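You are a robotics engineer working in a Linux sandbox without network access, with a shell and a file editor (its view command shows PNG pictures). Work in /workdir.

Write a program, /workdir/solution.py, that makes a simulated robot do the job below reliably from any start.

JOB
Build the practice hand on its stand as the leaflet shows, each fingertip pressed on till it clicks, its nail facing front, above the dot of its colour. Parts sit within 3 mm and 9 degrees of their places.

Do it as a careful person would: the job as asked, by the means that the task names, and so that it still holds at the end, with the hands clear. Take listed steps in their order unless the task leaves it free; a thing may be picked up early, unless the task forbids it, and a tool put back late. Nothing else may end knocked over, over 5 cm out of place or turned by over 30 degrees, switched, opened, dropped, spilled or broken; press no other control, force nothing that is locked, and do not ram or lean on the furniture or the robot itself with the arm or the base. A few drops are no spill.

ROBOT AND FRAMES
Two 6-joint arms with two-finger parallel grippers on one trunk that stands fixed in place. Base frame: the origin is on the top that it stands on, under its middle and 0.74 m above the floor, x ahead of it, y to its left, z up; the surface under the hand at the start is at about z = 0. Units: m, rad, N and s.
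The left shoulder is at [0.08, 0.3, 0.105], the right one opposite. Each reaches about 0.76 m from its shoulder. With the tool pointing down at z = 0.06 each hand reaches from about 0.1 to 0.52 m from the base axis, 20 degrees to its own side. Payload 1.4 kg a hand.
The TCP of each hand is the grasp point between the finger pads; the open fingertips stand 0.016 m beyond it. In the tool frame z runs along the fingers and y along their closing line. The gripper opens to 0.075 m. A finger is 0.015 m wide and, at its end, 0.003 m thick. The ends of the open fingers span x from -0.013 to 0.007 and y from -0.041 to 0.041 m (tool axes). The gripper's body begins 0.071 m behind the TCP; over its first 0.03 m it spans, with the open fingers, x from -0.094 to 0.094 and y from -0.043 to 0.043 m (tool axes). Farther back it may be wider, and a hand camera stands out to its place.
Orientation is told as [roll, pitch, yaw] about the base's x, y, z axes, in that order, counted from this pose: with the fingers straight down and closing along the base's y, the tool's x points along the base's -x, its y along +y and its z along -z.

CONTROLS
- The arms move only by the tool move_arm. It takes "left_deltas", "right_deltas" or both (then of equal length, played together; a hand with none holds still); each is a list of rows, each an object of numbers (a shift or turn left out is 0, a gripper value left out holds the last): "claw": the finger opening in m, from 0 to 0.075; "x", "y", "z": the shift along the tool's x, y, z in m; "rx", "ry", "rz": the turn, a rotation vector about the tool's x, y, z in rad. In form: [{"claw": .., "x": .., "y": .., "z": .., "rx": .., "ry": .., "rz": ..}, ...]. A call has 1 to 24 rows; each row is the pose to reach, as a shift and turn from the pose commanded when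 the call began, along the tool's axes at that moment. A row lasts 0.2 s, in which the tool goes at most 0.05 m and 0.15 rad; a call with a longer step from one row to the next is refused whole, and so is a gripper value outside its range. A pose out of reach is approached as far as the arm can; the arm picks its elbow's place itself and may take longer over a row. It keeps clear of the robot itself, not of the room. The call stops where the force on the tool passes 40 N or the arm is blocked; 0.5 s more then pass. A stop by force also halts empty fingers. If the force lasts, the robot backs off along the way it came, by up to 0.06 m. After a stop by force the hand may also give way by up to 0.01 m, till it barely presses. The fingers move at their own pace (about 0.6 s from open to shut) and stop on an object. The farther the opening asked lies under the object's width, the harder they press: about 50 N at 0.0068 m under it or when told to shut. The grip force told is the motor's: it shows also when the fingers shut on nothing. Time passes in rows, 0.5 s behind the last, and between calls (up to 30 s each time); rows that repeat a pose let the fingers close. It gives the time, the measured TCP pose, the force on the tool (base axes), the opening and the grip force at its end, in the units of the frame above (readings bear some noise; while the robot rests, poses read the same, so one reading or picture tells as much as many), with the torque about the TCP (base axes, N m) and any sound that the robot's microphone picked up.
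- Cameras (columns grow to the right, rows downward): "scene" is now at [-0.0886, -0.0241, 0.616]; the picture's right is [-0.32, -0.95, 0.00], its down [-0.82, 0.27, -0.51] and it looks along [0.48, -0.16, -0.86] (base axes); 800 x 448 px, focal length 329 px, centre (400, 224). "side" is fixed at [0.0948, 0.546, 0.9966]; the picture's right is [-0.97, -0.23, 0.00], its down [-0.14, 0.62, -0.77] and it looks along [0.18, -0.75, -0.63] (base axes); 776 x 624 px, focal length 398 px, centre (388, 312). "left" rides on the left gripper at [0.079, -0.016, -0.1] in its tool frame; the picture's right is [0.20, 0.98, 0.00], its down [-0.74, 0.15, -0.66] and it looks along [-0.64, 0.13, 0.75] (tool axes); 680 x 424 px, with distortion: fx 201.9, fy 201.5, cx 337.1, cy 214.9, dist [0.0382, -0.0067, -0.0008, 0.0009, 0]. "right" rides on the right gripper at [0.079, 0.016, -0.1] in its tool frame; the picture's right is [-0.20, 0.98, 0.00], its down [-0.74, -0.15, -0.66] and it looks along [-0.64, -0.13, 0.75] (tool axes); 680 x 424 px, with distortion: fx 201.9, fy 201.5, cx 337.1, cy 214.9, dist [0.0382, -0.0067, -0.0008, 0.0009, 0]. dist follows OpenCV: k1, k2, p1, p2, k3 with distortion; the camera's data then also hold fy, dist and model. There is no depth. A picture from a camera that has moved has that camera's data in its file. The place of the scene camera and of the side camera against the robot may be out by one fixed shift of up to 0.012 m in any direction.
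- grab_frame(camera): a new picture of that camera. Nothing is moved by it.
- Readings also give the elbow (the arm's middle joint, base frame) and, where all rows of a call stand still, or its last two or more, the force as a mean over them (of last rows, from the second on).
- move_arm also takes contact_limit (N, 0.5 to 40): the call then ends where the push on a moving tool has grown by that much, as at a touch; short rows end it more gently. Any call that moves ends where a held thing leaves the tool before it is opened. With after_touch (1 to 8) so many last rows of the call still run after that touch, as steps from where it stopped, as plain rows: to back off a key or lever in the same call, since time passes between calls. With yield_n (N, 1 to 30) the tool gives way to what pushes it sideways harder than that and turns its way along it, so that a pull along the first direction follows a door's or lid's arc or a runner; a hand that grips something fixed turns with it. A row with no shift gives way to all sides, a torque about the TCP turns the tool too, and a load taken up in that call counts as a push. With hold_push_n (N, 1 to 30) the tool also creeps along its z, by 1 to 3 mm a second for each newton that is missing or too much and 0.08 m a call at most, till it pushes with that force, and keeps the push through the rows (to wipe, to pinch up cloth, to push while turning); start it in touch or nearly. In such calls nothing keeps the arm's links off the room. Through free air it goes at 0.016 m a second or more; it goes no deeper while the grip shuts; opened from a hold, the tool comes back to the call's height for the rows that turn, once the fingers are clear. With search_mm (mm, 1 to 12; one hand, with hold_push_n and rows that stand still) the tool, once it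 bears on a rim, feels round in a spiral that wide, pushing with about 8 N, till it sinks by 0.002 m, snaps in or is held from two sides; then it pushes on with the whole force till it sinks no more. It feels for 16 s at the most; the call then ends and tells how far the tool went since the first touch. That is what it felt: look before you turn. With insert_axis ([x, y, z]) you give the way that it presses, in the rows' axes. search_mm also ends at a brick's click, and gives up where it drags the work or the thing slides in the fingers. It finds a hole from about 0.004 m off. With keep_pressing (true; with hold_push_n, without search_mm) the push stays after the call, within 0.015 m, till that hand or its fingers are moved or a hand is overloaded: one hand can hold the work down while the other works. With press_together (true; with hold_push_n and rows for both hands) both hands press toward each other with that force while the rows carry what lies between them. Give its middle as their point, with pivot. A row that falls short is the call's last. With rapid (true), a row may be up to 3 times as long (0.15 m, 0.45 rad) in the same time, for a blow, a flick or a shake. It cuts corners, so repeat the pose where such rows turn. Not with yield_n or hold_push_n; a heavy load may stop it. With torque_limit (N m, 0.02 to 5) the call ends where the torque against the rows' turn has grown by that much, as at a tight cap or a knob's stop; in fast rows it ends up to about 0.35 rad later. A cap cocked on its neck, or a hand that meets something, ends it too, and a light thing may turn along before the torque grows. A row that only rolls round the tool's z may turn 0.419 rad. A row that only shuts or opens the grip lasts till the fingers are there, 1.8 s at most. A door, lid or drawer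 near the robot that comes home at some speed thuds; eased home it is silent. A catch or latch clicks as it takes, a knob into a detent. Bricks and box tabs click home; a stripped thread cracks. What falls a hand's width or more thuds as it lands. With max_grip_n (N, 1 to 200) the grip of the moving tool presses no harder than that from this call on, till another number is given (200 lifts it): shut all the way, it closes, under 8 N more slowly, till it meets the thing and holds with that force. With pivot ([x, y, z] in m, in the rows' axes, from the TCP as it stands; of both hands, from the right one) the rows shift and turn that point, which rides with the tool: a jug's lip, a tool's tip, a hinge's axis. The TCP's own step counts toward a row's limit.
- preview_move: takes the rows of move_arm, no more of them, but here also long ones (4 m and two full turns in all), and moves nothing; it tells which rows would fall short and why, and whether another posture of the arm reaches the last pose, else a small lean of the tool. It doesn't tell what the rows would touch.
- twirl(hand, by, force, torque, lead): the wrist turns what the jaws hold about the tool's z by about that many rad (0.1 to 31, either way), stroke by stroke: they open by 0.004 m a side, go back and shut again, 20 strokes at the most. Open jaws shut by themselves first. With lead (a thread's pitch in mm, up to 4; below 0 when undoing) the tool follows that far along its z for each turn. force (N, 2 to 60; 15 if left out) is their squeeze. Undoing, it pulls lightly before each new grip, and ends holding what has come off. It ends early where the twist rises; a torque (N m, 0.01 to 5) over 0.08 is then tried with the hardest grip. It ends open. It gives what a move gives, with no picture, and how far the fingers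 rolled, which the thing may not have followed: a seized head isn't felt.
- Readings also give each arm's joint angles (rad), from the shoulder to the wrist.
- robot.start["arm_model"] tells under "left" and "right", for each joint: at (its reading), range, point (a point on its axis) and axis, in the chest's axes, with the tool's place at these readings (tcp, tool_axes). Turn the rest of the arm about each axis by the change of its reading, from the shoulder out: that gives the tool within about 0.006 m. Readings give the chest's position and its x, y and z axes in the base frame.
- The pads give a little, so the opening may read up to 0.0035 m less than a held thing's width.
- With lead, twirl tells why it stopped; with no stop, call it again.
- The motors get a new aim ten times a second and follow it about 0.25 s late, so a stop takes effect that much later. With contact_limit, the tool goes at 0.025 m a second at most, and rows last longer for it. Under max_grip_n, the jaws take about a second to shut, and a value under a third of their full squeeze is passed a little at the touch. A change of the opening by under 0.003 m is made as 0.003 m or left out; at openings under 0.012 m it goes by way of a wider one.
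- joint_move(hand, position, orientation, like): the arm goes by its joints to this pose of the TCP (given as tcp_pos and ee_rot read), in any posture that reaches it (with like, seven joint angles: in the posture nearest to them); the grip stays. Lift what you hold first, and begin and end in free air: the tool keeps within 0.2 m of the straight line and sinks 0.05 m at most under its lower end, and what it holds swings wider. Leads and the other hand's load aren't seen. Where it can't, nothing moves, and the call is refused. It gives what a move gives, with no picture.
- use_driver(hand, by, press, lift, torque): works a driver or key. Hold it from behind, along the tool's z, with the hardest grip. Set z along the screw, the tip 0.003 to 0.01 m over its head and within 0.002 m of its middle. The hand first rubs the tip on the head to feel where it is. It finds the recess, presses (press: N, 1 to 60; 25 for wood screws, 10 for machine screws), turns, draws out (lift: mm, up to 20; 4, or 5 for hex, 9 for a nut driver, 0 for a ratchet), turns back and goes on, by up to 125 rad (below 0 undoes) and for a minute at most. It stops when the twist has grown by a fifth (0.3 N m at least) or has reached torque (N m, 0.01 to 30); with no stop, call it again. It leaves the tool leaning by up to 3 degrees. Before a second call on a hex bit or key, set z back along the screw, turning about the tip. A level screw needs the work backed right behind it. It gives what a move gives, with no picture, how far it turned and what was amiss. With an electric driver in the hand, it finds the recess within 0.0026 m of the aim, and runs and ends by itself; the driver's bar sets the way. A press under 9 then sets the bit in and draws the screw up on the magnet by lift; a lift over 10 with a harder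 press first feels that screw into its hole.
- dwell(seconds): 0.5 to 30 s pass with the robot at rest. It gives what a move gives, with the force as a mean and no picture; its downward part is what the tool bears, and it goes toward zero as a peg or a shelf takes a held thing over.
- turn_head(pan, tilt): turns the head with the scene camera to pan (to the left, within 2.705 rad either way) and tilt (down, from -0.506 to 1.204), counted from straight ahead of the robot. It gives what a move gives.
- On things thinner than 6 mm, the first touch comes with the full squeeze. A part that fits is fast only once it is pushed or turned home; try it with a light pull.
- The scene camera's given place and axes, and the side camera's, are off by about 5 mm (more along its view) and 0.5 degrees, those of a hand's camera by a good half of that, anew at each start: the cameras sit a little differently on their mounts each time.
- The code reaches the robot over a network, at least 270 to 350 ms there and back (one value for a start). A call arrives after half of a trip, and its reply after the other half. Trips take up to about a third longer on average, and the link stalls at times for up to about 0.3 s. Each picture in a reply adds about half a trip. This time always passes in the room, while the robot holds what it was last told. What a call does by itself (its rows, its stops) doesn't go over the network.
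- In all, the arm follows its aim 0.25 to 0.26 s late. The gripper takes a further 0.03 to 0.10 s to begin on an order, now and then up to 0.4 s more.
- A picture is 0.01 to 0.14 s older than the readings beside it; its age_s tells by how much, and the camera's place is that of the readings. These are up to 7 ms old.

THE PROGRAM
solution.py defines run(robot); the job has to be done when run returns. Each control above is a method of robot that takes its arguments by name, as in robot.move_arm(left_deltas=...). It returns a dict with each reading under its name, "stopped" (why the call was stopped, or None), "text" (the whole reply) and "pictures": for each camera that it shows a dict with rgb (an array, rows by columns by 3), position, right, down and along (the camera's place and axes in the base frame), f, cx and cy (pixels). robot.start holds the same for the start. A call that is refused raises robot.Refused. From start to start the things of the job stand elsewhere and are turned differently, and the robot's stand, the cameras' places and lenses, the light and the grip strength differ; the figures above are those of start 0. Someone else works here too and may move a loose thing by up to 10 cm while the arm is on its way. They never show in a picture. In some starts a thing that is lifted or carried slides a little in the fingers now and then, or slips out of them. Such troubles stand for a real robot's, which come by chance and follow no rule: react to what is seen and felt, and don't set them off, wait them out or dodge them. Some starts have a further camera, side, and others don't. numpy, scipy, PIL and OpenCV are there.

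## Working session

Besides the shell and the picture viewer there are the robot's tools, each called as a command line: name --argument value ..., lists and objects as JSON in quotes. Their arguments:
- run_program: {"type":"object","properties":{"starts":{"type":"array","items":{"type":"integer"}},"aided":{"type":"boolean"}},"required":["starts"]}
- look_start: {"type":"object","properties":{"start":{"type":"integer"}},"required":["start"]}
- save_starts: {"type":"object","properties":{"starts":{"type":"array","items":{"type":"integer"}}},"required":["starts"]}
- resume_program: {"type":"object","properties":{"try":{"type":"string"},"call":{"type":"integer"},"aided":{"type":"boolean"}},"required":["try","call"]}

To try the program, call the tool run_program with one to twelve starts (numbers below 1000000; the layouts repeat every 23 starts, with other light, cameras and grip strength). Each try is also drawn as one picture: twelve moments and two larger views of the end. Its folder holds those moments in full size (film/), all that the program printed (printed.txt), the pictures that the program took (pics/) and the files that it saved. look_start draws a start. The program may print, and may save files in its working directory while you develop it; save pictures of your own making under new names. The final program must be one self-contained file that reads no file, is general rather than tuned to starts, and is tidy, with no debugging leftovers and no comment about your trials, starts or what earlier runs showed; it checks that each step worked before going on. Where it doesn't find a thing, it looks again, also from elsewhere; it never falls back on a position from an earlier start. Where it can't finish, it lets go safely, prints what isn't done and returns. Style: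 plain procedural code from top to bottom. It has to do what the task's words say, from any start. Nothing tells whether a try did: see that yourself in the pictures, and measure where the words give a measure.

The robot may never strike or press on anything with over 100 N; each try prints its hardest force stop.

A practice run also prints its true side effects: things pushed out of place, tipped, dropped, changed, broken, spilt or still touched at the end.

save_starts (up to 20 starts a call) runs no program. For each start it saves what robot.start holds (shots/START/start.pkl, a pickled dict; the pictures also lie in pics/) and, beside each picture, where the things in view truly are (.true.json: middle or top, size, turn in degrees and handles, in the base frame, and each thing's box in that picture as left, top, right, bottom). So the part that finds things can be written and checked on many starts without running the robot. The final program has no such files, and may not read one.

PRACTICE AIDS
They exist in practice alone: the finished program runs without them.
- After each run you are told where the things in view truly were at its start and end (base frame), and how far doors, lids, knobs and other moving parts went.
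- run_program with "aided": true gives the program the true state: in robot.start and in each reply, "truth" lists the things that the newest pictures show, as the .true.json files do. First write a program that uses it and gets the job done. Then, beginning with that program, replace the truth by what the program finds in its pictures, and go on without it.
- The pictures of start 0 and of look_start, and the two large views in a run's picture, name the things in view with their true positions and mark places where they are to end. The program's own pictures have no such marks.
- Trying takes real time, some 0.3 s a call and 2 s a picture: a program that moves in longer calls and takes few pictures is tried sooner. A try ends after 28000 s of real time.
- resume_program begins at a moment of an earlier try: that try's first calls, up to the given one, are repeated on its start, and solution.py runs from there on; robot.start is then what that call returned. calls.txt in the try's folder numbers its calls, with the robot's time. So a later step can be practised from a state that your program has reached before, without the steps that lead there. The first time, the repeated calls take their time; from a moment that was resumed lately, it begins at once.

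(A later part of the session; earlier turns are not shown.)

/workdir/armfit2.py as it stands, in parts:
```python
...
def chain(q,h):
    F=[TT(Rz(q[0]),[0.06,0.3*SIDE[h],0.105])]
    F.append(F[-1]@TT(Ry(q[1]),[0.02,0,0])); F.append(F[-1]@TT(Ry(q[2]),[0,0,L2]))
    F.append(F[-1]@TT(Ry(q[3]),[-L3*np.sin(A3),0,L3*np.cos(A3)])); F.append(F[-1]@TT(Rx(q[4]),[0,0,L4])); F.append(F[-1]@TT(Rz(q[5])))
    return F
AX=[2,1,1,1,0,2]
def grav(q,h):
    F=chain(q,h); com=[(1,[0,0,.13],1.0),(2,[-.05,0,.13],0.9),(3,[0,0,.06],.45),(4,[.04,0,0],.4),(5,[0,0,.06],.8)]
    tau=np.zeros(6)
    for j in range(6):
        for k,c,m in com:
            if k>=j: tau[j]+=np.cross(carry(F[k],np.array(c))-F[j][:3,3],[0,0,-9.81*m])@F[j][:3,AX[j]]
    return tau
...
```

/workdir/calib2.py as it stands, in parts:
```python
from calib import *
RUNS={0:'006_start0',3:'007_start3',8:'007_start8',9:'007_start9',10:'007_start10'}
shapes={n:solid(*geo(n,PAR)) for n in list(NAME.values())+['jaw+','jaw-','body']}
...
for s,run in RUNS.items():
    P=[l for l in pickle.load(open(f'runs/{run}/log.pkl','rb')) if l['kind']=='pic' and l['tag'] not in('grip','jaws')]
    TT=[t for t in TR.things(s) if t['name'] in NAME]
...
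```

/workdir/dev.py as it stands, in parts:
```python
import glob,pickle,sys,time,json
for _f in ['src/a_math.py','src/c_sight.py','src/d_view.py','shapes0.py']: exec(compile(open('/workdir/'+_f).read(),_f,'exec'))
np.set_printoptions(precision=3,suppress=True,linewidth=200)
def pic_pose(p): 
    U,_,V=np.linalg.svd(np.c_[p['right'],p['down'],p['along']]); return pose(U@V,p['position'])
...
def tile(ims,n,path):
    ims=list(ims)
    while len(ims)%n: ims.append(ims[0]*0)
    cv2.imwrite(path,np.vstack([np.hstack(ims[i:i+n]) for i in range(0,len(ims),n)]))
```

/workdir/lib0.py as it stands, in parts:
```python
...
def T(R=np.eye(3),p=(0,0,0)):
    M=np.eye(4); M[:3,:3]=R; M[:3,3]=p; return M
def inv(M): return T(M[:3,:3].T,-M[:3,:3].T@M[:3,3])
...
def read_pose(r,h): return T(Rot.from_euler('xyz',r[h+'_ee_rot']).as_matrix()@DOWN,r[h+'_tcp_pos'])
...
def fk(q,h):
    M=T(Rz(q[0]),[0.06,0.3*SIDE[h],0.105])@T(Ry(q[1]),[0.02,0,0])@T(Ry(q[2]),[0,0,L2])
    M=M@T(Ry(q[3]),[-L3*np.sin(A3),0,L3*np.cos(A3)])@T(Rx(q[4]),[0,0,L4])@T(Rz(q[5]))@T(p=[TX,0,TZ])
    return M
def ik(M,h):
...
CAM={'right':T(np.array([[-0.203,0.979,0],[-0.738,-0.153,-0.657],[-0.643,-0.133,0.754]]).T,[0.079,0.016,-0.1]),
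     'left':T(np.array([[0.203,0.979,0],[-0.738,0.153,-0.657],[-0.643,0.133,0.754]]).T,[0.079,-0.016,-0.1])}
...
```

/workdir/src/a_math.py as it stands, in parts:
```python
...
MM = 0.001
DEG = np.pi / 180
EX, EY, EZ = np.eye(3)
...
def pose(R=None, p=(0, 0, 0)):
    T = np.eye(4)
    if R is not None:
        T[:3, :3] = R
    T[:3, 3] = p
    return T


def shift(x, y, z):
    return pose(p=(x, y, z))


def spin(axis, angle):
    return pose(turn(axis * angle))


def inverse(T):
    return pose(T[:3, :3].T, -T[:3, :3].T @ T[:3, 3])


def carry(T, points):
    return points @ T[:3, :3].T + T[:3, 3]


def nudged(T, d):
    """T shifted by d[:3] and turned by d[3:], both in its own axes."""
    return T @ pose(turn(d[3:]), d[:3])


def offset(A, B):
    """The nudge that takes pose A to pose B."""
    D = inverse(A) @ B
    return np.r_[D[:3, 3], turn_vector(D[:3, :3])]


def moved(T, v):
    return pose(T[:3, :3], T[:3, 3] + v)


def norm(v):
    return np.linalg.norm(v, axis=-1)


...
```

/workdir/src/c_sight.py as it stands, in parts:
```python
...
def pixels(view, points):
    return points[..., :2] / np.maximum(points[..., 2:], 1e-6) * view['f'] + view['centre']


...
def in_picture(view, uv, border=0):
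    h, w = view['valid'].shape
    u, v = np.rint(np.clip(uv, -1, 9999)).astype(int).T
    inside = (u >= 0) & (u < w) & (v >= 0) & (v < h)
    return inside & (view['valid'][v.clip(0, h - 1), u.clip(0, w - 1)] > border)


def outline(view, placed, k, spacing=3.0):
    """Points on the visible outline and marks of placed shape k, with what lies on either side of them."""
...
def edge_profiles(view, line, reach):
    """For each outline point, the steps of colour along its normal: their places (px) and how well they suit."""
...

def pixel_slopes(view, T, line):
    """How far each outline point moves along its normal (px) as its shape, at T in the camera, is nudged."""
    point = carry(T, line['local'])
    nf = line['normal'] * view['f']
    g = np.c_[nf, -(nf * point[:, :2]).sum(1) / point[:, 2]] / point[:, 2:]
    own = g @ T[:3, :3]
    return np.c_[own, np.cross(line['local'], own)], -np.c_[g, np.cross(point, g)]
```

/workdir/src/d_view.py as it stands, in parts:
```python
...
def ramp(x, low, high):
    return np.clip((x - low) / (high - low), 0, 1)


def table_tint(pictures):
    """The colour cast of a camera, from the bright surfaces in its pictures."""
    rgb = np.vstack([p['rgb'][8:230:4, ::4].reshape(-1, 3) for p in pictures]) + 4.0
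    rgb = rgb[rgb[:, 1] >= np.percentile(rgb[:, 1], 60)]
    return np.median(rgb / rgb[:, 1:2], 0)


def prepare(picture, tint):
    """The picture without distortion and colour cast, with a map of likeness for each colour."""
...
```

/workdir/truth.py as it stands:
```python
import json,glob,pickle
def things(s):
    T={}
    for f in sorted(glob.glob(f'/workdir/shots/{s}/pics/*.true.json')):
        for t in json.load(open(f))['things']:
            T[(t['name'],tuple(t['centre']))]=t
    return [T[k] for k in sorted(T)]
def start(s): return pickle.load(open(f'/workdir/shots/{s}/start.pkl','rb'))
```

View /workdir/v/b.png

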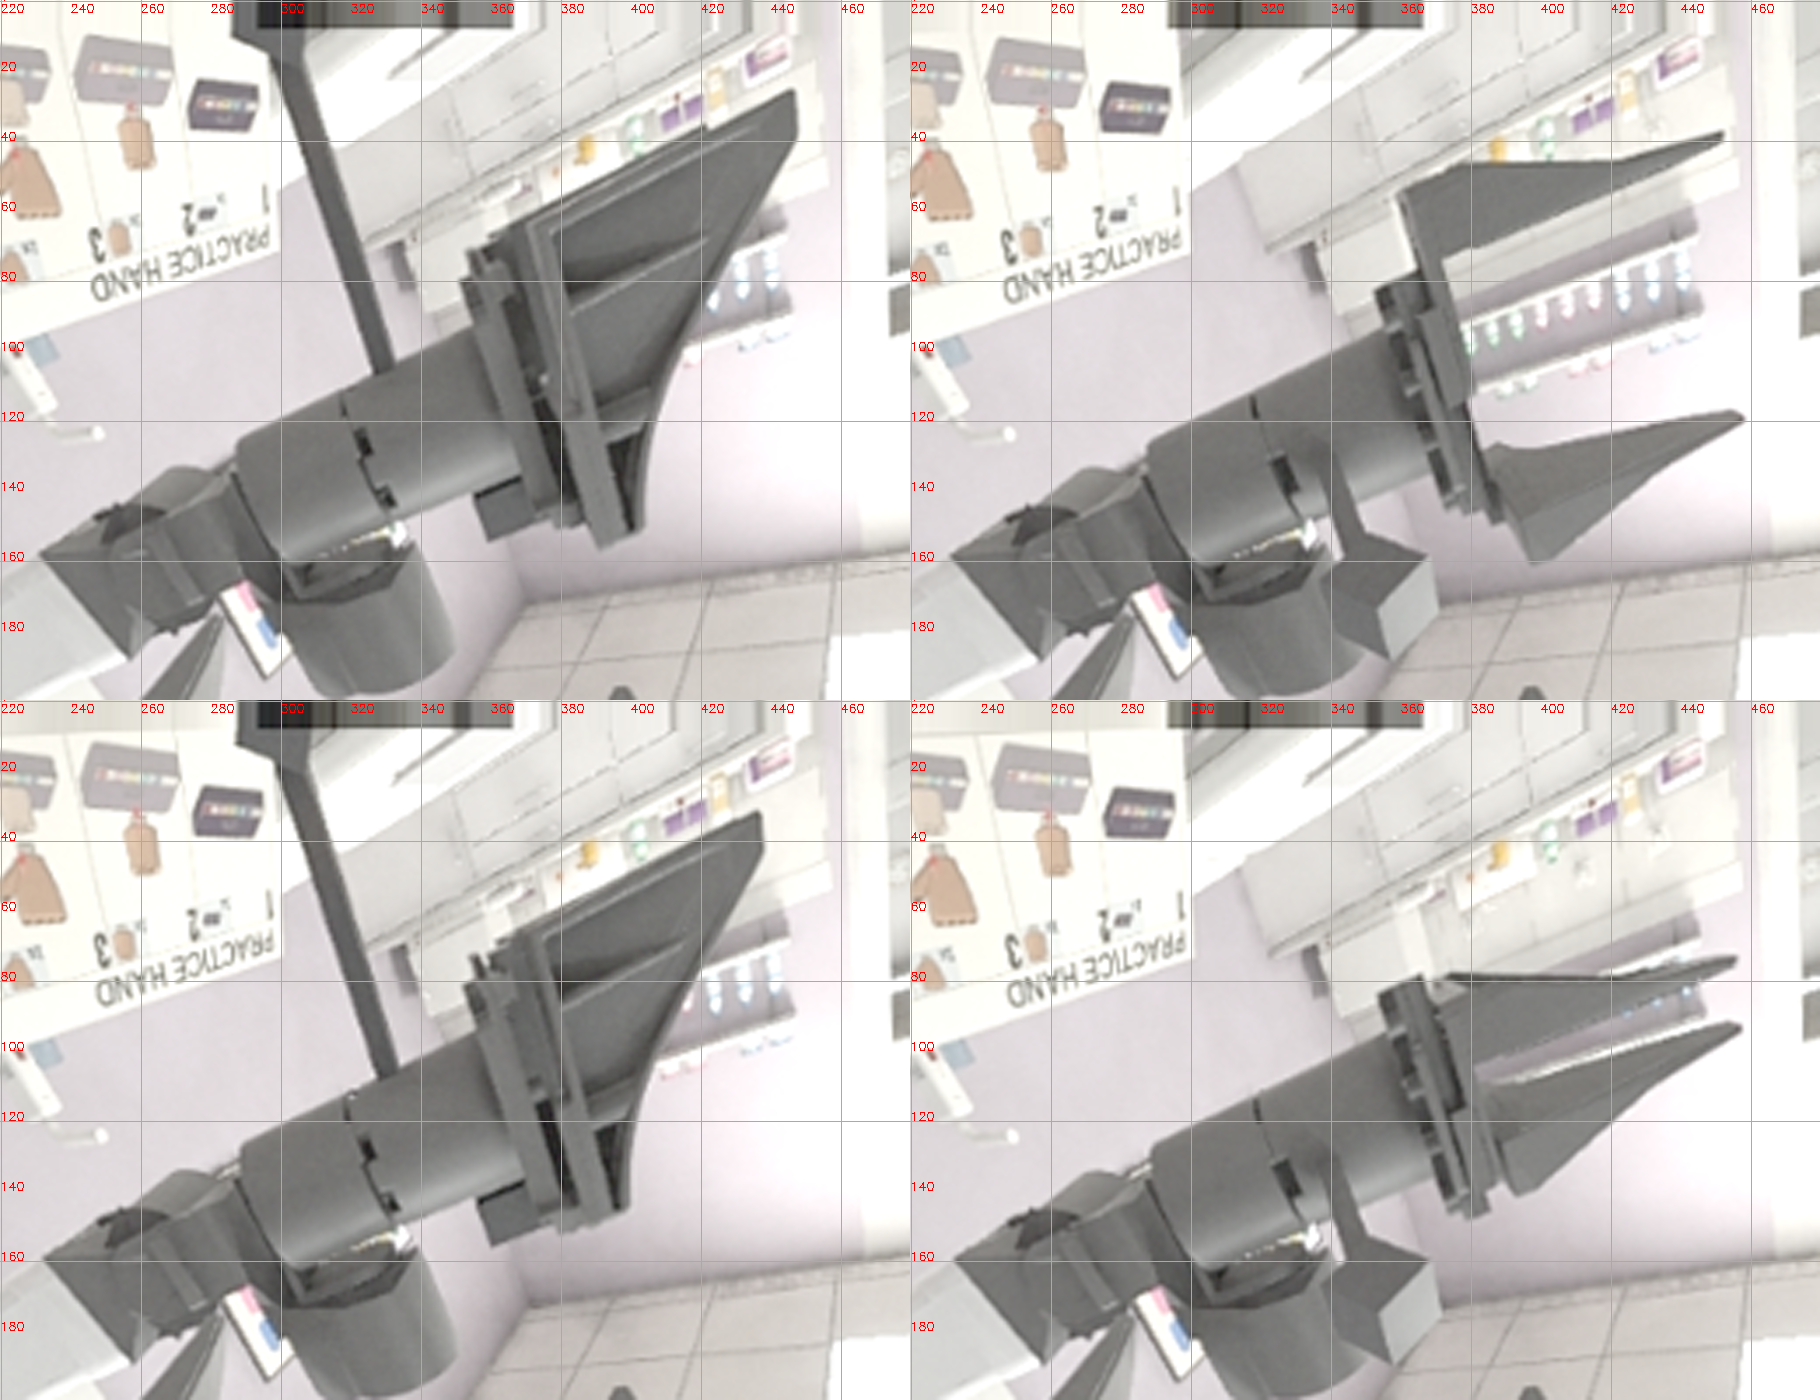

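```bash
cd /workdir && cat > t1.py <<'EOF'
from calib import *
from scipy.optimize import least_squares
L=pickle.load(open('runs/007_start9/log.pkl','rb'))
G=[l for l in L if l['kind']=='pic' and l['tag']=='grip']; J=[l for l in L if l['kind']=='pic' and l['tag']=='jaws']
p=J[0]['pic']; f=np.array([p['f'],p['fy']]); c=np.array([p['cx'],p['cy']])-.5; K=np.array([[f[0],0,c[0]],[0,f[1],c[1]],[0,0,1]])
def own(x,y):
    uv=np.array([(x%840+.5)/1.5-.5+60,(y%411+.5)/1.5-.5+150]); return cv2.undistortPoints(uv[None,None],K,p['dist'])[0,0]
mount=nudged(lib0.CAM['right'],np.array([.8,.2,-3.6,4.6,1.8,3.4])*1e-3)
O=[]
for name,side,g,x,y in [('tip',1,0,414,57),('tip',-1,0,411,58),('tip',-1,20,1229,62),('tip',1,20,1277,53),('tip',-1,45,363,477),('tip',1,45,464,459),('tip',-1,75,1174,483),('tip',1,75,1339,452),
 ('kink',-1,0,396,100),('kink',1,0,428,93),('kink',-1,20,1214,105),('kink',1,20,1294,88),('kink',1,75,1373,486),('sh',-1,0,338,190),('sh',1,0,498,180),('sh',-1,20,1142,195),('sh',1,20,1384,178),('sh',-1,45,270,613),('sh',1,45,589,578),('sh',1,75,1486,571),('sh',-1,75,1068,612),
 ('bo',1,45,598,603),('bo',1,75,1504,597),('bo',1,20,1386,198),('bi',1,45,510,609),('bi',1,75,1416,605),('bi',1,20,1303,205),('bj',-1,75,1099,644),('bj',-1,45,310,640),('bj',-1,20,1198,222)]:
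    O.append((name,side,g,None,own(x,y)))
for name,side,i,x,y in [('tip',1,2,446.3,25.5),('tip',1,7,436.8,32),('tip',-1,4,452,38),('tip',1,4,458,119.5),('tip',-1,9,455.5,73.5),('tip',1,9,457,93.5),('tb',1,2,447.5,39.5),('tb',1,7,437.5,42.5),('tb',1,4,455,117),('bb',1,2,403.5,151),('bb',1,7,399,146),('kink',-1,4,425,46),('sh',-1,4,377,46),('bo',1,4,397.5,160.5),('bo',1,9,394,141)]:
    O.append((name,side,75 if i<5 else 16,i,(np.array([x,y])-.3-c)/f))
N=sorted({o[0] for o in O})
def camo(i,d): return inverse(nudged(pic_pose(G[i]['pic']),d))@lib0.read_pose(G[i]['r'],'right')
def res(x):
    r=[]
    for n,s,g,i,u in O:
        P=x[6+3*N.index(n):][:3]; P=np.array([P[0],s*(P[1]+g/2),P[2]])*MM
        q=carry(inverse(mount) if i is None else camo(i,x[:6]),P); r+=list((q[:2]/q[2]-u)*202)
    return np.r_[r,x[:3]/.01,x[3:6]/.05,[(x[6+3*N.index('tb')+1]-1)/.5]]
x=np.r_[np.zeros(6),np.tile([0,5,-20.],len(N))]; s=least_squares(res,x,loss='soft_l1'); print(s.x[:6]); print(s.fun.round(1))
for k,n in enumerate(N): print(n,s.x[6+3*k:][:3].round(1))
pickle.dump((mount,[camo(i,s.x[:6]) for i in range(10)]),open('gripcams.pkl','wb'))
# points of view 2 on plane y=gap/2+1
for i,y0,pts in[(2,40,[(446.3,25.5),(447.5,39.5),(433,62),(420,85),(412,104),(407,120),(403.5,151),(392,156),(365,67)]),(2,0,[(351,80),(373,148),(356,141),(360,155),(287,127),(303,165),(350,175),(330,198),(286,10),(305,12)])]:
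    C=inverse(camo(i,s.x[:6]))
    for uv in pts:
        d=C[:3,:3]@np.r_[(np.array(uv)-c)/f,1]; print(uv,((C[:3,3]+d*(y0*MM-C[1,3])/d[1])*1e3).round(1))
EOF
python3 t1.py
```

```text
[-0.002 -0.005  0.002 -0.114 -0.059  0.105]
[ 0.6 -0.2 -1.7 -0.1 -0.9 -0.3 -0.6 -0.  -0.4  0.  -0.5  0.1 -1.  -0.5 -1.5  0.7 -0.  -1.1  0.8 -0.  -0.9 -2.  -0.2  0.7 -5.5  1.7 -3.2  3.7  1.1 -3.1  1.3  2.8 -6.2 -4.3 -1.2  1.2 -5.8 -0.4 -5.1
 -0.  -1.1  5.5 -0.2  0.3 -0.1  0.1  0.  -0.3  1.3  1.  -0.4 -0.6 -0.5 -0.2 -0.3  0.6  1.  -0.9 -0.4  0.2  0.1  1.4  0.2  0.1  0.   0.2  0.3 -0.7 -0.2  0.5 -0.2 -0.1 -0.3 -0.5  0.5  0.3 -0.3 -0.4
 -0.5  0.3  0.6 -0.4 -1.5 -0.6  0.6 -1.9  1.   0.6 -0.5  0.7 -0.2 -0.5  0.2 -2.3 -1.2  2.1  0.1]
bb [-105.6   -7.9  -48.7]
bi [  7.6   4.5 -61.7]
bj [ 10.    2.6 -64.7]
bo [  3.4  26.  -59.7]
kink [ 2.3  6.9 -8.8]
sh [  0.3  26.3 -49.5]
tb [-5.2  1.1 16.1]
tip [ 4.5  1.5 16.2]
(446.3, 25.5) [ 5.3 40.  16.1]
(447.5, 39.5) [-6.  40.  16.1]
(433, 62) [-18.7  40.    0.5]
(420, 85) [-34.1  40.  -15.6]
(412, 104) [-49.5  40.  -27.4]
(407, 120) [-64.6  40.  -36.5]
(403.5, 151) [-101.3   40.   -49. ]
(392, 156) [-102.1   40.   -64.8]
(365, 67) [  6.1  40.  -66.3]
(351, 80) [ -1.5   0.  -84.5]
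(373, 148) [-96.4   0.  -85.4]
(356, 141) [ -76.2    0.  -105.6]
(360, 155) [ -99.     0.  -107.5]
(287, 127) [ -17.4    0.  -191.2]
(303, 165) [ -78.4    0.  -198.9]
(350, 175) [-125.     0.  -134.6]
(330, 198) [-153.7    0.  -185.1]
(286, 10) [  87.     0.  -126.3]
(305, 12) [  77.     0.  -107.9]
```

```bash
cd /workdir && cat > t1.py <<'EOF'
from armfit2 import *
X=[];Y=[];TA=[];ID=[]
for run in['006_start0','007_start3','007_start8','007_start9','007_start10']:
    for l in pickle.load(open(f'runs/{run}/log.pkl','rb')):
        if l['kind'] not in('mv','dwell'): continue
        h=l['h']; r=l['r']
        if h+'_mean force' not in r or 'out of reach' in r['text']: continue
        M=read_pose(r,h); q=ik(M,h); qc=ik(l['cmd'],h); F=chain(q,h)
        tau=np.array([(np.cross(M[:3,3]-F[j][:3,3],r[h+'_mean force'])+r[h+'_torque'])@F[j][:3,AX[j]] for j in range(6)])
        X.append(qc-q);Y.append(-tau);TA.append(grav(q,h)); ID.append(run+h)
X=np.array(X);Y=np.array(Y);TA=np.array(TA);ID=np.array(ID);print(len(X))
for j in range(6):
    A=np.c_[X[:,j],TA[:,j],np.ones(len(X))]; c=np.linalg.lstsq(A,Y[:,j],rcond=None)[0]; print(j,c,np.std(Y[:,j]-A@c),np.std(Y[:,j]))
import matplotlib; matplotlib.use('Agg'); import matplotlib.pyplot as plt
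f,a=plt.subplots(2,6,figsize=(20,7))
for j in range(6):
    for i in np.unique(ID): a[0,j].plot(X[ID==i,j]*1e3,Y[ID==i,j],'.'); a[1,j].plot(TA[ID==i,j],X[ID==i,j]*1e3,'.')
plt.tight_layout(); plt.savefig('v/a.png',dpi=80)
EOF
python3 t1.py
```

```text
296
0 [24.26   0.     0.018] 0.5242713868948423 0.565440860186227
1 [-9.314 -0.057  0.149] 0.7780808129511189 0.8124390308534523
2 [85.202  0.353 -2.111] 0.8362292921767233 1.8044553769026859
3 [-21.781   0.029  -0.258] 0.9856549772612149 1.1110075630719465
4 [ 1.412 -0.012 -0.014] 0.22325706996465322 0.22494519844339944
5 [6.077 0.    0.006] 0.1609486995233245 0.18022295856875106Traceback (most recent call last):
  File "/workdir/t1.py", line 14, in <module>
    import matplotlib; matplotlib.use('Agg'); import matplotlib.pyplot as plt
    ^^^^^^^^^^^^^^^^^
ModuleNotFoundError: No module named 'matplotlib'
```

```bash
cd /workdir && cat > t1.py <<'EOF'
from armfit2 import *
X=[];W=[];JJ=[];TA=[]
for run in['006_start0','007_start3','007_start8','007_start9','007_start10']:
    for l in pickle.load(open(f'runs/{run}/log.pkl','rb')):
        if l['kind'] not in('mv','dwell'): continue
        h=l['h']; r=l['r']
        if h+'_mean force' not in r or 'out of reach' in r['text']: continue
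        M=read_pose(r,h); q=ik(M,h); qc=ik(l['cmd'],h); F=chain(q,h)
        JJ.append(np.array([np.r_[np.cross(F[j][:3,AX[j]],M[:3,3]-F[j][:3,3]),F[j][:3,AX[j]]] for j in range(6)]).T)
        X.append(qc-q);W.append(np.r_[r[h+'_mean force'],r[h+'_torque']]);TA.append(grav(q,h))
X=np.array(X);W=np.array(W);JJ=np.array(JJ);TA=np.array(TA)
print(W.std(0))
for name,Ji in[('full',np.linalg.inv(JJ).transpose(0,2,1)),('force',np.linalg.pinv(JJ[:,:3]).transpose(0,2,1))]:
    A=np.concatenate([Ji*X[:,None],Ji*TA[:,None]],2)
    for c in[slice(0,3),slice(3,6)][:A.shape[1]//3]:
        a=A[:,c].reshape(-1,12); y=W[:,c].ravel(); k=np.linalg.lstsq(a,y,rcond=None)[0]; print(name,k,np.std(y-a@k),np.std(y))
for i in range(0,60,5): print((X[i]*1e3).round(1),W[i],(JJ[i].T@W[i]).round(2))
EOF
python3 t1.py
```

```text
[3.724 2.781 3.202 0.101 0.111 0.079]
full [-20.778 -29.521 -33.218  -0.348  -2.581  -1.358  -0.     -0.001  -0.003   0.017  -0.022  -0.   ] 1.5408931013686986 3.26970180722726
full [ 2.671 -0.271  0.21  -2.427 -3.452 -2.398  0.    -0.002 -0.004 -0.01   0.004  0.   ] 0.057466619156781244 0.098428298243431
force [ -32.206  -16.039 -116.959    3.671   -2.026   -5.412   -0.      -0.008    0.057   -0.265   -1.114    0.   ] 1.9254424940752748 3.26970180722726
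[  6.2 -17.9  17.6 -25.2 -11.8 -16. ] [ 2.65 -5.51  2.34  0.08  0.19 -0.1 ] [-1.06 -0.48 -2.13 -1.25  0.48 -0.1 ]
[ -6.4 -13.8  13.  -23.3 -21.4  11.2] [ 1.25 -5.61  4.08  0.05  0.12 -0.03] [-0.85 -0.6  -2.33 -1.44  0.31 -0.27]
[  6.3  18.7 -32.   29.3  18.6  13.7] [-4.31  0.69 -4.88 -0.06 -0.09  0.08] [-0.86  0.92  2.32  1.26  0.26 -0.09]
[ 12.4  -6.1  -1.7 -18.   23.1  -8.3] [ 1.97 -1.11  2.16  0.13  0.02  0.03] [ 0.21 -0.22 -1.   -0.57 -0.12  0.12]
[ -0.6  25.7 -36.   29.4 -16.  -13.7] [-5.25  6.8  -4.07 -0.11  0.01 -0.09] [1.16 1.47 2.89 1.92 0.1  0.4 ]
[  2.   -4.9 -17.  -31.4  18.1   4.6] [-0.94 -0.62 -3.37  0.05  0.09  0.11] [-0.22  1.04  1.73  0.92  0.09  0.14]
[ -5.4  22.6 -28.9  29.2 -18.3  12.2] [-6.43  4.4  -2.77 -0.13 -0.05  0.01] [ 0.29  0.92  2.81  1.9  -0.03 -0.2 ]
[-13.6 -15.9  14.5 -16.  -19.8   4.5] [ 4.09 -0.77  2.23 -0.13  0.1  -0.01] [-0.51 -0.49 -1.72 -0.92  0.2  -0.14]
[ -5.1  18.   12.9  13.6 -16.2  -9.4] [ 0.33  1.96  1.49 -0.13 -0.03 -0.05] [ 0.57 -0.59 -0.35  0.04 -0.28 -0.02]
[  9.  -12.2  12.1  28.8  22.1   9.9] [ 2.85 -3.12  3.88 -0.07 -0.13  0.09] [-0.16 -0.58 -2.   -1.33 -0.05 -0.1 ]
[ -4.3 -21.8  15.1 -22.5 -17.8   9.7] [ 7.8  -1.42  4.95 -0.04  0.17  0.03] [ 0.52 -1.06 -2.6  -1.97 -0.04 -0.07]
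[ -6.9  12.8  12.4  19.6  15.7 -16.1] [-0.16  0.57  1.79  0.08 -0.14 -0.07] [ 0.14 -0.87 -0.58 -0.13  0.04  0.14]
```

```bash
cd /workdir && python3 - <<'EOF'
import re
s=open('src/a_math.py').read()
s=s.replace('''def moved(T, v):''','''def swing(A, B):
    """The matrix that turns a small nudge of pose A into that of pose B, which rides on A."""
    D = inverse(B) @ A
    R = D[:3, :3]
    return np.block([[R, np.cross(np.eye(3), D[:3, 3]) @ R], [np.zeros((3, 3)), R]])


def moved(T, v):''')
open('src/a_math.py','w').write(s)
EOF
cat > src/b_arm.py <<'EOF'


# ---------------------------------------------------------------- the arms' geometry

HANDS = ('left', 'right')
SIDE = {'left': 1, 'right': -1}
POINTING_DOWN = np.diag([-1.0, 1, -1])
AXES = (2, 1, 1, 1, 0, 2)
LINKS = np.array([[0, 0, 0.105], [0.02, 0, 0], [0, 0, 0.264], [-0.06, 0, 0.245], [0, 0, 0.0739], [0, 0, 0]])
TCP = shift(0.044, 0, 0.1665)
LOWEST = np.array([-2.58, -1.536, 0.035, -1.536, -1.536, -2.059])
HIGHEST = np.array([2.58, 2.059, 3.054, 1.536, 1.536, 2.059])
MASSES = ((1, [0, 0, 0.13], 1.0), (2, [-0.05, 0, 0.13], 0.9), (3, [0, 0, 0.06], 0.45), (4, [0.04, 0, 0], 0.4), (5, [0, 0, 0.06], 0.8))
FLEX = np.array([0, 0.74, 0.59, 3.8, 10.2, 0]) * 0.001
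DROOP = np.array([0, 0.6, 0.4, 1.9, 1.7, 0]) * 0.001
BACKLASH = np.array([2.7, 1.1, 0.1, 0.2, 0.9, 0.3]) * 0.001
FOOT = {hand: shift(0.06, 0.3 * SIDE[hand], 0) for hand in HANDS}
FOOT_LEAN = np.array([5.4, 0.5, -1.5, -1.3, -16.6, 0]) * 0.001
MOUNT = {hand: spin(EZ, (-90 - 11.7 * SIDE[hand]) * DEG) @ spin(EX, 41.06 * DEG) @ spin(EZ, np.pi) for hand in HANDS}
MOUNT = {hand: moved(MOUNT[hand], [0.079, -0.0163 * SIDE[hand], -0.1003]) for hand in HANDS}


def link_frames(foot, q):
    """Poses of the six links, and last of the tool, for joint angles q (..., 6)."""
    frames = [foot]
    for k, axis in enumerate(AXES):
        a, b = (axis + 1) % 3, (axis + 2) % 3
        step = np.tile(shift(*LINKS[k]), q.shape[:-1] + (1, 1))
        step[..., a, a] = step[..., b, b] = np.cos(q[..., k])
        step[..., b, a], step[..., a, b] = np.sin(q[..., k]), -np.sin(q[..., k])
        frames.append(frames[-1] @ step)
    return frames[1:] + [frames[-1] @ TCP]


def forward(foot, q):
    return link_frames(foot, q)[-1]


def backward(foot, T):
    """Joint angles for the tool poses T (..., 4, 4); nan where they are out of reach."""
    T = inverse(foot) @ T @ inverse(TCP)
    x, y, z = np.moveaxis(T[..., :3, 3], -1, 0)
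    swivel = np.arctan2(y, x)
    c, s = np.cos(swivel)[..., None], np.sin(swivel)[..., None]
    out, aside = c * T[..., 0, :3] + s * T[..., 1, :3], c * T[..., 1, :3] - s * T[..., 0, :3]
    pitch = np.arctan2(out[..., 2], T[..., 2, 2]) % (2 * np.pi)
    x = np.hypot(x, y) - LINKS[1, 0] - LINKS[4, 2] * np.sin(pitch)
    z = z - LINKS[0, 2] - LINKS[4, 2] * np.cos(pitch)
    upper, lower = norm(LINKS[2]), norm(LINKS[3])
    bend = (x * x + z * z - upper ** 2 - lower ** 2) / (2 * upper * lower)
    bend = np.arccos(np.where(abs(bend) < 1, bend, np.nan))
    shoulder = np.arctan2(x, z) - np.arctan2(lower * np.sin(bend), upper + lower * np.cos(bend))
    elbow = bend - np.arctan2(LINKS[3, 0], LINKS[3, 2])
    return np.stack([swivel, shoulder, elbow, pitch - shoulder - elbow, -np.arcsin(aside[..., 2].clip(-1, 1)),
                     np.arctan2(aside[..., 0], aside[..., 1])], -1)


def joint_slopes(foot, q, T):
    """The nudge of pose T, which rides on the tool, for a turn of each joint."""
    return np.array([swing(F, T)[:, 3 + axis] for F, axis in zip(link_frames(foot, q), AXES)]).T


def sag(q):
    """How far the links hang below what their motors read."""
    frames = link_frames(np.eye(4), q)
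    load = np.zeros(q.shape)
    for k, middle, mass in MASSES:
        place = frames[k][..., :3, :3] @ middle + frames[k][..., :3, 3]
        for j in range(1, k + 1):
            load[..., j] += (np.cross(place - frames[j][..., :3, 3], -9.81 * mass * EZ) * frames[j][..., :3, AXES[j]]).sum(-1)
    return FLEX * load + DROOP * np.tanh(load / 0.1)


def read_tool(reading, hand):
    return pose(Rotation.from_euler('xyz', reading[hand + '_ee_rot']).as_matrix() @ POINTING_DOWN, reading[hand + '_tcp_pos'])


def camera_as_told(picture):
    U, _, V = np.linalg.svd(np.c_[picture['right'], picture['down'], picture['along']])
    return pose(U @ V, picture['position'])
EOF
cat > t1.py <<'EOF'
exec(open('src/a_math.py').read()); exec(open('src/b_arm.py').read())
import lib0,time
q=np.random.uniform(-1,1,(1000,6))*.6+[0,.3,1.7,.6,0,0]
T=forward(FOOT['left'],q); print(abs(T[0]-lib0.fk(q[0],'left')).max(), np.nanmedian(abs(backward(FOOT['left'],T)-q)),MOUNT['left']-lib0.CAM['left'],MOUNT['right']-lib0.CAM['right'])
import armfit2
print(sag(q[0]),FLEX*armfit2.grav(q[0],'left')+DROOP*np.tanh(armfit2.grav(q[0],'left')/.1))
t=time.time(); [forward(FOOT['left'],q[0]) for i in range(100)]; print(time.time()-t)
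A=T[0];B=T[1];d=np.random.normal(0,1e-5,6); print(offset(B,nudged(A,d)@inverse(A)@B)*1e5,swing(A,B)@d*1e5)
EOF
python3 t1.py
```

```text
3.758045824059364e-05 1.1102230246251565e-16 [[-2.12704643e-04 -3.55682261e-04 -2.01523098e-04  0.00000000e+00]
 [ 2.22810622e-04 -9.38889570e-05  2.00631994e-04 -3.00000000e-04]
 [ 8.04408024e-17  1.51000854e-04  2.21431239e-05 -3.00000000e-04]
 [ 0.00000000e+00  0.00000000e+00  0.00000000e+00  0.00000000e+00]] [[ 2.12704643e-04 -3.55682261e-04 -2.01523098e-04  0.00000000e+00]
 [ 2.22810622e-04  9.38889570e-05 -2.00631994e-04  3.00000000e-04]
 [ 8.04408024e-17  1.51000854e-04  2.21431239e-05 -3.00000000e-04]
 [ 0.00000000e+00  0.00000000e+00  0.00000000e+00  0.00000000e+00]]
[ 0.     0.007  0.004  0.006  0.002 -0.   ] [ 0.     0.007  0.004  0.006  0.002 -0.   ]
0.004849910736083984
[-1.265  1.127 -1.227 -1.794 -1.326  0.138] [-1.265  1.127 -1.227 -1.794 -1.326  0.138]
```

```bash
cd /workdir && cat > src/f_track.py <<'EOF'


# ---------------------------------------------------------------- what is known, and how well

OFFSETS, FOOTING, MOUNTING, DRIFT = (slice(k, k + 6) for k in range(0, 24, 6))
ARM_DOUBT = np.array([12, 6, 10, 25, 28, 36, 6, 3, 2, 3, 3, 0, 2.5, 1.5, 4, 3, 3, 3, 0.8, 0.7, 0.7, 1.5, 1.5, 1.5]) * 0.001


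def doubt(place, angle, tilt=None, height=None):
    """Standard deviations of a pose, from millimetres and degrees."""
    tilt, height = angle if tilt is None else tilt, place if height is None else height
    return np.array([place * MM, place * MM, height * MM, tilt * DEG, tilt * DEG, angle * DEG])


def new_job(robot):
    job = dict(robot=robot, arms={}, things={}, room=[], random=np.random.default_rng(0), done=[])
    for k, hand in enumerate(HANDS):
        job['arms'][hand] = dict(at=slice(24 * k, 24 * k + 24), fix=np.zeros(24), way=np.zeros(6), lag=np.array([-PLAY, PLAY]),
                                 aim=None, last_look=None, tints=[], holds=None)
    for k, name in enumerate(SHAPES):
        job['things'][name] = dict(at=slice(48 + 6 * k, 54 + 6 * k), on=None, pose=None)
    job['cov'] = np.diag(np.r_[ARM_DOUBT, ARM_DOUBT, np.zeros(6 * len(SHAPES))] ** 2)
    note(job, robot.start)
    return job


def note(job, reading):
    job['reading'] = reading
    for hand, arm in job['arms'].items():
        arm['read'] = backward(FOOT[hand], read_tool(reading, hand))
        arm['sag'] = sag(arm['read'])
        arm['gap'] = reading[hand + '_finger_gap']


def foot_of(job, hand):
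    return nudged(FOOT[hand], FOOT_LEAN + job['arms'][hand]['fix'][FOOTING])


def misreading(arm):
    return arm['fix'][OFFSETS] + arm['fix'][DRIFT]


def joints_of(job, hand):
    """The angles at which the links truly stand."""
    arm = job['arms'][hand]
    return arm['read'] + arm['sag'] - BACKLASH * arm['way'] + misreading(arm)


def mount_of(job, hand):
    return nudged(MOUNT[hand], job['arms'][hand]['fix'][MOUNTING])


def where(job, name):
    """The pose of a thing or a tool in the base frame."""
    if name is None:
        return np.eye(4)
    if name in HANDS:
        return forward(foot_of(job, name), joints_of(job, name))
    return where(job, job['things'][name]['on']) @ job['things'][name]['pose']


def slopes_of(job, name, T):
    """How pose T, which rides on a thing or a tool, is nudged by each of the unknowns."""
    slopes = np.zeros((6, len(job['cov'])))
    if name in HANDS:
        foot, own = foot_of(job, name), slopes[:, job['arms'][name]['at']]
        own[:, OFFSETS] = own[:, DRIFT] = joint_slopes(foot, joints_of(job, name), T)
        own[:, FOOTING] = swing(foot, T)
    elif name is not None:
        slopes = slopes_of(job, job['things'][name]['on'], T)
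        slopes[:, job['things'][name]['at']] = swing(where(job, name), T)
    return slopes


def slopes_in_camera(job, hand, name):
    T = where(job, name)
    slopes = slopes_of(job, name, T) - slopes_of(job, hand, T)
    slopes[:, job['arms'][hand]['at']][:, MOUNTING] -= swing(where(job, hand) @ mount_of(job, hand), T)
    return slopes


def put(job, name, on, T, spread):
    """Take a thing to be at T on another one (None: in the base frame), whatever was known of it before."""
    thing = job['things'][name]
    thing.update(on=on, pose=T)
    job['cov'][thing['at']] = job['cov'][:, thing['at']] = 0
    loosen(job, name, spread)


def loosen(job, name, spread):
    at = job['things'][name]['at']
    job['cov'][at, at] += np.diag(spread ** 2)


def hand_over(job, name, on):
    """From now on the thing rides on another one, or on a tool; it stays where it is."""
    thing, T = job['things'][name], where(job, name)
    change = np.eye(len(job['cov']))
    change[thing['at']] = slopes_of(job, name, T) - slopes_of(job, on, T)
    job['cov'] = change @ job['cov'] @ change.T
    thing.update(on=on, pose=inverse(where(job, on)) @ T)


def known(job):
    return [name for name, thing in job['things'].items() if thing['pose'] is not None]


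def snapshot(job):
    return {hand: job['arms'][hand]['fix'] for hand in HANDS}, {name: job['things'][name]['pose'] for name in known(job)}


def restore(job, saved, change):
    for hand, fix in saved[0].items():
        job['arms'][hand]['fix'] = fix + change[job['arms'][hand]['at']]
    for name, T in saved[1].items():
        job['things'][name]['pose'] = nudged(T, change[job['things'][name]['at']])


def scene_in_camera(job, hand):
    """The known things, then the hand's own gripper, each with its pose in the camera's frame."""
    tool = inverse(mount_of(job, hand))
    world = tool @ inverse(where(job, hand))
    jaws = [(JAWS[side], tool @ shift(0, side * job['arms'][hand]['gap'] / 2, 0)) for side in (-1, 1)]
    return [(SHAPES[name], world @ where(job, name)) for name in known(job)] + jaws + [(GRIPPER, tool)]


def nearest_steps(line, expected, width):
    """Of each outline point's colour steps the one that suits best near the expected place, and its weight."""
    weight = line['suit'] * np.exp(-0.5 * ((line['steps'] - expected[:, None]) / width) ** 2)
    best = weight.argmax(1)[:, None]
    return np.take_along_axis(line['steps'], best, 1)[:, 0], np.take_along_axis(weight, best, 1)[:, 0]


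def trace(view, placed, k, width):
    """The outline of placed shape k with the colour steps found near it; None if too little of it shows."""
    shape, T = placed[k]
    size = shape['radius'] / max(norm(carry(T, shape['centre'])), 0.05) * view['f'][0]
    line = outline(view, placed, k, np.clip(size / 14, 1.2, 5) * (1.5 if width > 2 else 1))
    if len(line['uv']) < 8:
        return None
    line['steps'], line['suit'] = edge_profiles(view, line, int(2 * width + 2))
    line['slopes'] = pixel_slopes(view, T, line)
    return line


def fit_round(job, view, slopes, widths, change):
    """One round of matching outlines to a picture: the new change of the unknowns, its gain and the outlines."""
    placed, order = scene_in_camera(job, view['hand']), known(job)
    lines = {name: trace(view, placed, order.index(name), width) for name, width in widths.items()}
    lines = {name: line for name, line in lines.items() if line is not None}
    if not lines:
        return change, 0 * job['cov'], lines
    A = np.vstack([slopes[name] for name in lines])
    spread, better = job['cov'] @ A.T, change
    for _ in range(3):
        firmness, pull = np.zeros((len(A), len(A))), np.zeros(len(A))
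        for k, (name, line) in enumerate(lines.items()):
            J, at = line['slopes'], slice(6 * k, 6 * k + 6)
            step, weight = nearest_steps(line, J @ slopes[name] @ (better - change), widths[name])
            line['weight'], line['support'] = weight, weight.mean()
            weight = weight * ramp(weight.mean(), 0.12, 0.3) / widths[name] ** 2
            H = J.T @ (J * weight[:, None])
            blur = np.linalg.inv(np.eye(6) + H @ SHAPES[name]['blur'])
            firmness[at, at], pull[at] = blur @ H, blur @ J.T @ (weight * step)
        gain = spread @ np.linalg.inv(np.eye(len(A)) + firmness @ A @ spread)
        better = gain @ (pull + firmness @ A @ change)
    return better, gain @ firmness @ spread.T, lines


def fit_view(job, view, names=None, tries=1):
    """Correct what is known by the outlines in a picture; gives the outlines with the support that they found."""
    hand, order = view['hand'], known(job)
    placed, slopes, spreads = scene_in_camera(job, hand), {}, {}
    for name in order if names is None else names:
        shape, T = placed[order.index(name)]
        points = carry(T, shape['bulk'][::5])
        if norm(points).min() < 0.6 and (in_picture(view, pixels(view, points)) & (points[:, 2] > 0.02)).any():
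            slopes[name] = slopes_in_camera(job, hand, name)
            spread = np.sqrt(np.diag(slopes[name] @ job['cov'] @ slopes[name].T))
            spreads[name] = np.hypot(spread[:3].max(), spread[3:5].max() * shape['radius']) / max(norm(points).mean(), 0.08) * view['f'][0]
    saved, results = snapshot(job), []
    rounds = int(np.clip(2.5 + 2 * np.log(max([1, *spreads.values()])), 2, 7))
    for attempt in range(tries):
        change = job['random'].multivariate_normal(np.zeros(len(job['cov'])), job['cov'] * (attempt > 0), method='eigh', check_valid='ignore')
        for k in range(rounds):
            restore(job, saved, change)
            widths = {name: np.clip(1.2 + 1.3 * spread, 0.8, 12) ** (1 - k / (rounds - 1)) * 0.8 ** (k / (rounds - 1)) for name, spread in spreads.items()}
            change, gained, lines = fit_round(job, view, slopes, widths, change)
        results.append((sum(line['weight'].sum() for line in lines.values()), change, gained, lines))
    _, change, gained, lines = max(results, key=lambda result: result[0])
    restore(job, saved, change)
    job['cov'] = job['cov'] - (gained + gained.T) / 2
    return lines


def take_view(job, hand):
    """A prepared picture of a hand's camera, taken with the arm at rest."""
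    arm = job['arms'][hand]
    for _ in range(3):
        picture = job['robot'].grab_frame(camera=hand)['pictures'][hand]
        if norm(offset(read_tool(job['reading'], hand) @ MOUNT[hand], camera_as_told(picture))[3:]) < 0.006:
            break
        note(job, job['robot'].dwell(seconds=0.5))
    arm['tints'].append(table_tint(picture))
    kept = np.exp(-0.05 - norm(arm['read'] - arm['last_look']) / 0.4) if arm['last_look'] is not None else 0
    drift = np.arange(len(job['cov']))[arm['at']][DRIFT]
    job['cov'][drift] *= kept
    job['cov'][:, drift] *= kept
    job['cov'][drift, drift] += (1 - kept ** 2) * ARM_DOUBT[DRIFT] ** 2
    arm['fix'] = np.r_[arm['fix'][:DRIFT.start], kept * arm['fix'][DRIFT]]
    arm['last_look'] = arm['read']
    return dict(prepare(picture, np.median(arm['tints'], 0)), hand=hand)


def look(job, hand, names=None, tries=1):
    view = take_view(job, hand)
    view['lines'] = fit_view(job, view, names, tries)
    view['camera'] = where(job, hand) @ mount_of(job, hand)
    return view
EOF
python3 - <<'EOF'
s=open('/workdir/src/c_sight.py').read()
s=s[:s.index('def pixel_slopes')]+'''def pixel_slopes(view, T, line):
    """How far each outline point moves along its normal (px) as its shape, at T in the camera, is nudged."""
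    point = carry(T, line['local'])
    nf = line['normal'] * view['f']
    own = np.c_[nf, -(nf * point[:, :2]).sum(1) / point[:, 2]] / point[:, 2:] @ T[:3, :3]
    return np.c_[own, np.cross(line['local'], own)]
'''
import shutil,os
os.makedirs('/workdir/old',exist_ok=True)
for f in['a_math','c_sight','d_view']: shutil.copy(f'/workdir/src/{f}.py',f'/workdir/old/{f}.py')
open('/workdir/src/c_sight.py','w').write(s)
s=open('/workdir/src/d_view.py').read()
s=s.replace('''def table_tint(pictures):
    """The colour cast of a camera, from the bright surfaces in its pictures."""
    rgb = np.vstack([p['rgb'][8:230:4, ::4].reshape(-1, 3) for p in pictures]) + 4.0''','''def table_tint(picture):
    """The colour cast of a camera, from the bright surfaces in its picture."""
    rgb = picture['rgb'][8:230:4, ::4].reshape(-1, 3) + 4.0''')
open('/workdir/src/d_view.py','w').write(s)
s=open('/workdir/dev.py').read().replace("'src/a_math.py','src/c_sight.py','src/d_view.py'","'old/a_math.py','old/c_sight.py','old/d_view.py'")
open('/workdir/dev.py','w').write(s)
EOF
```

```text
(no output)
```

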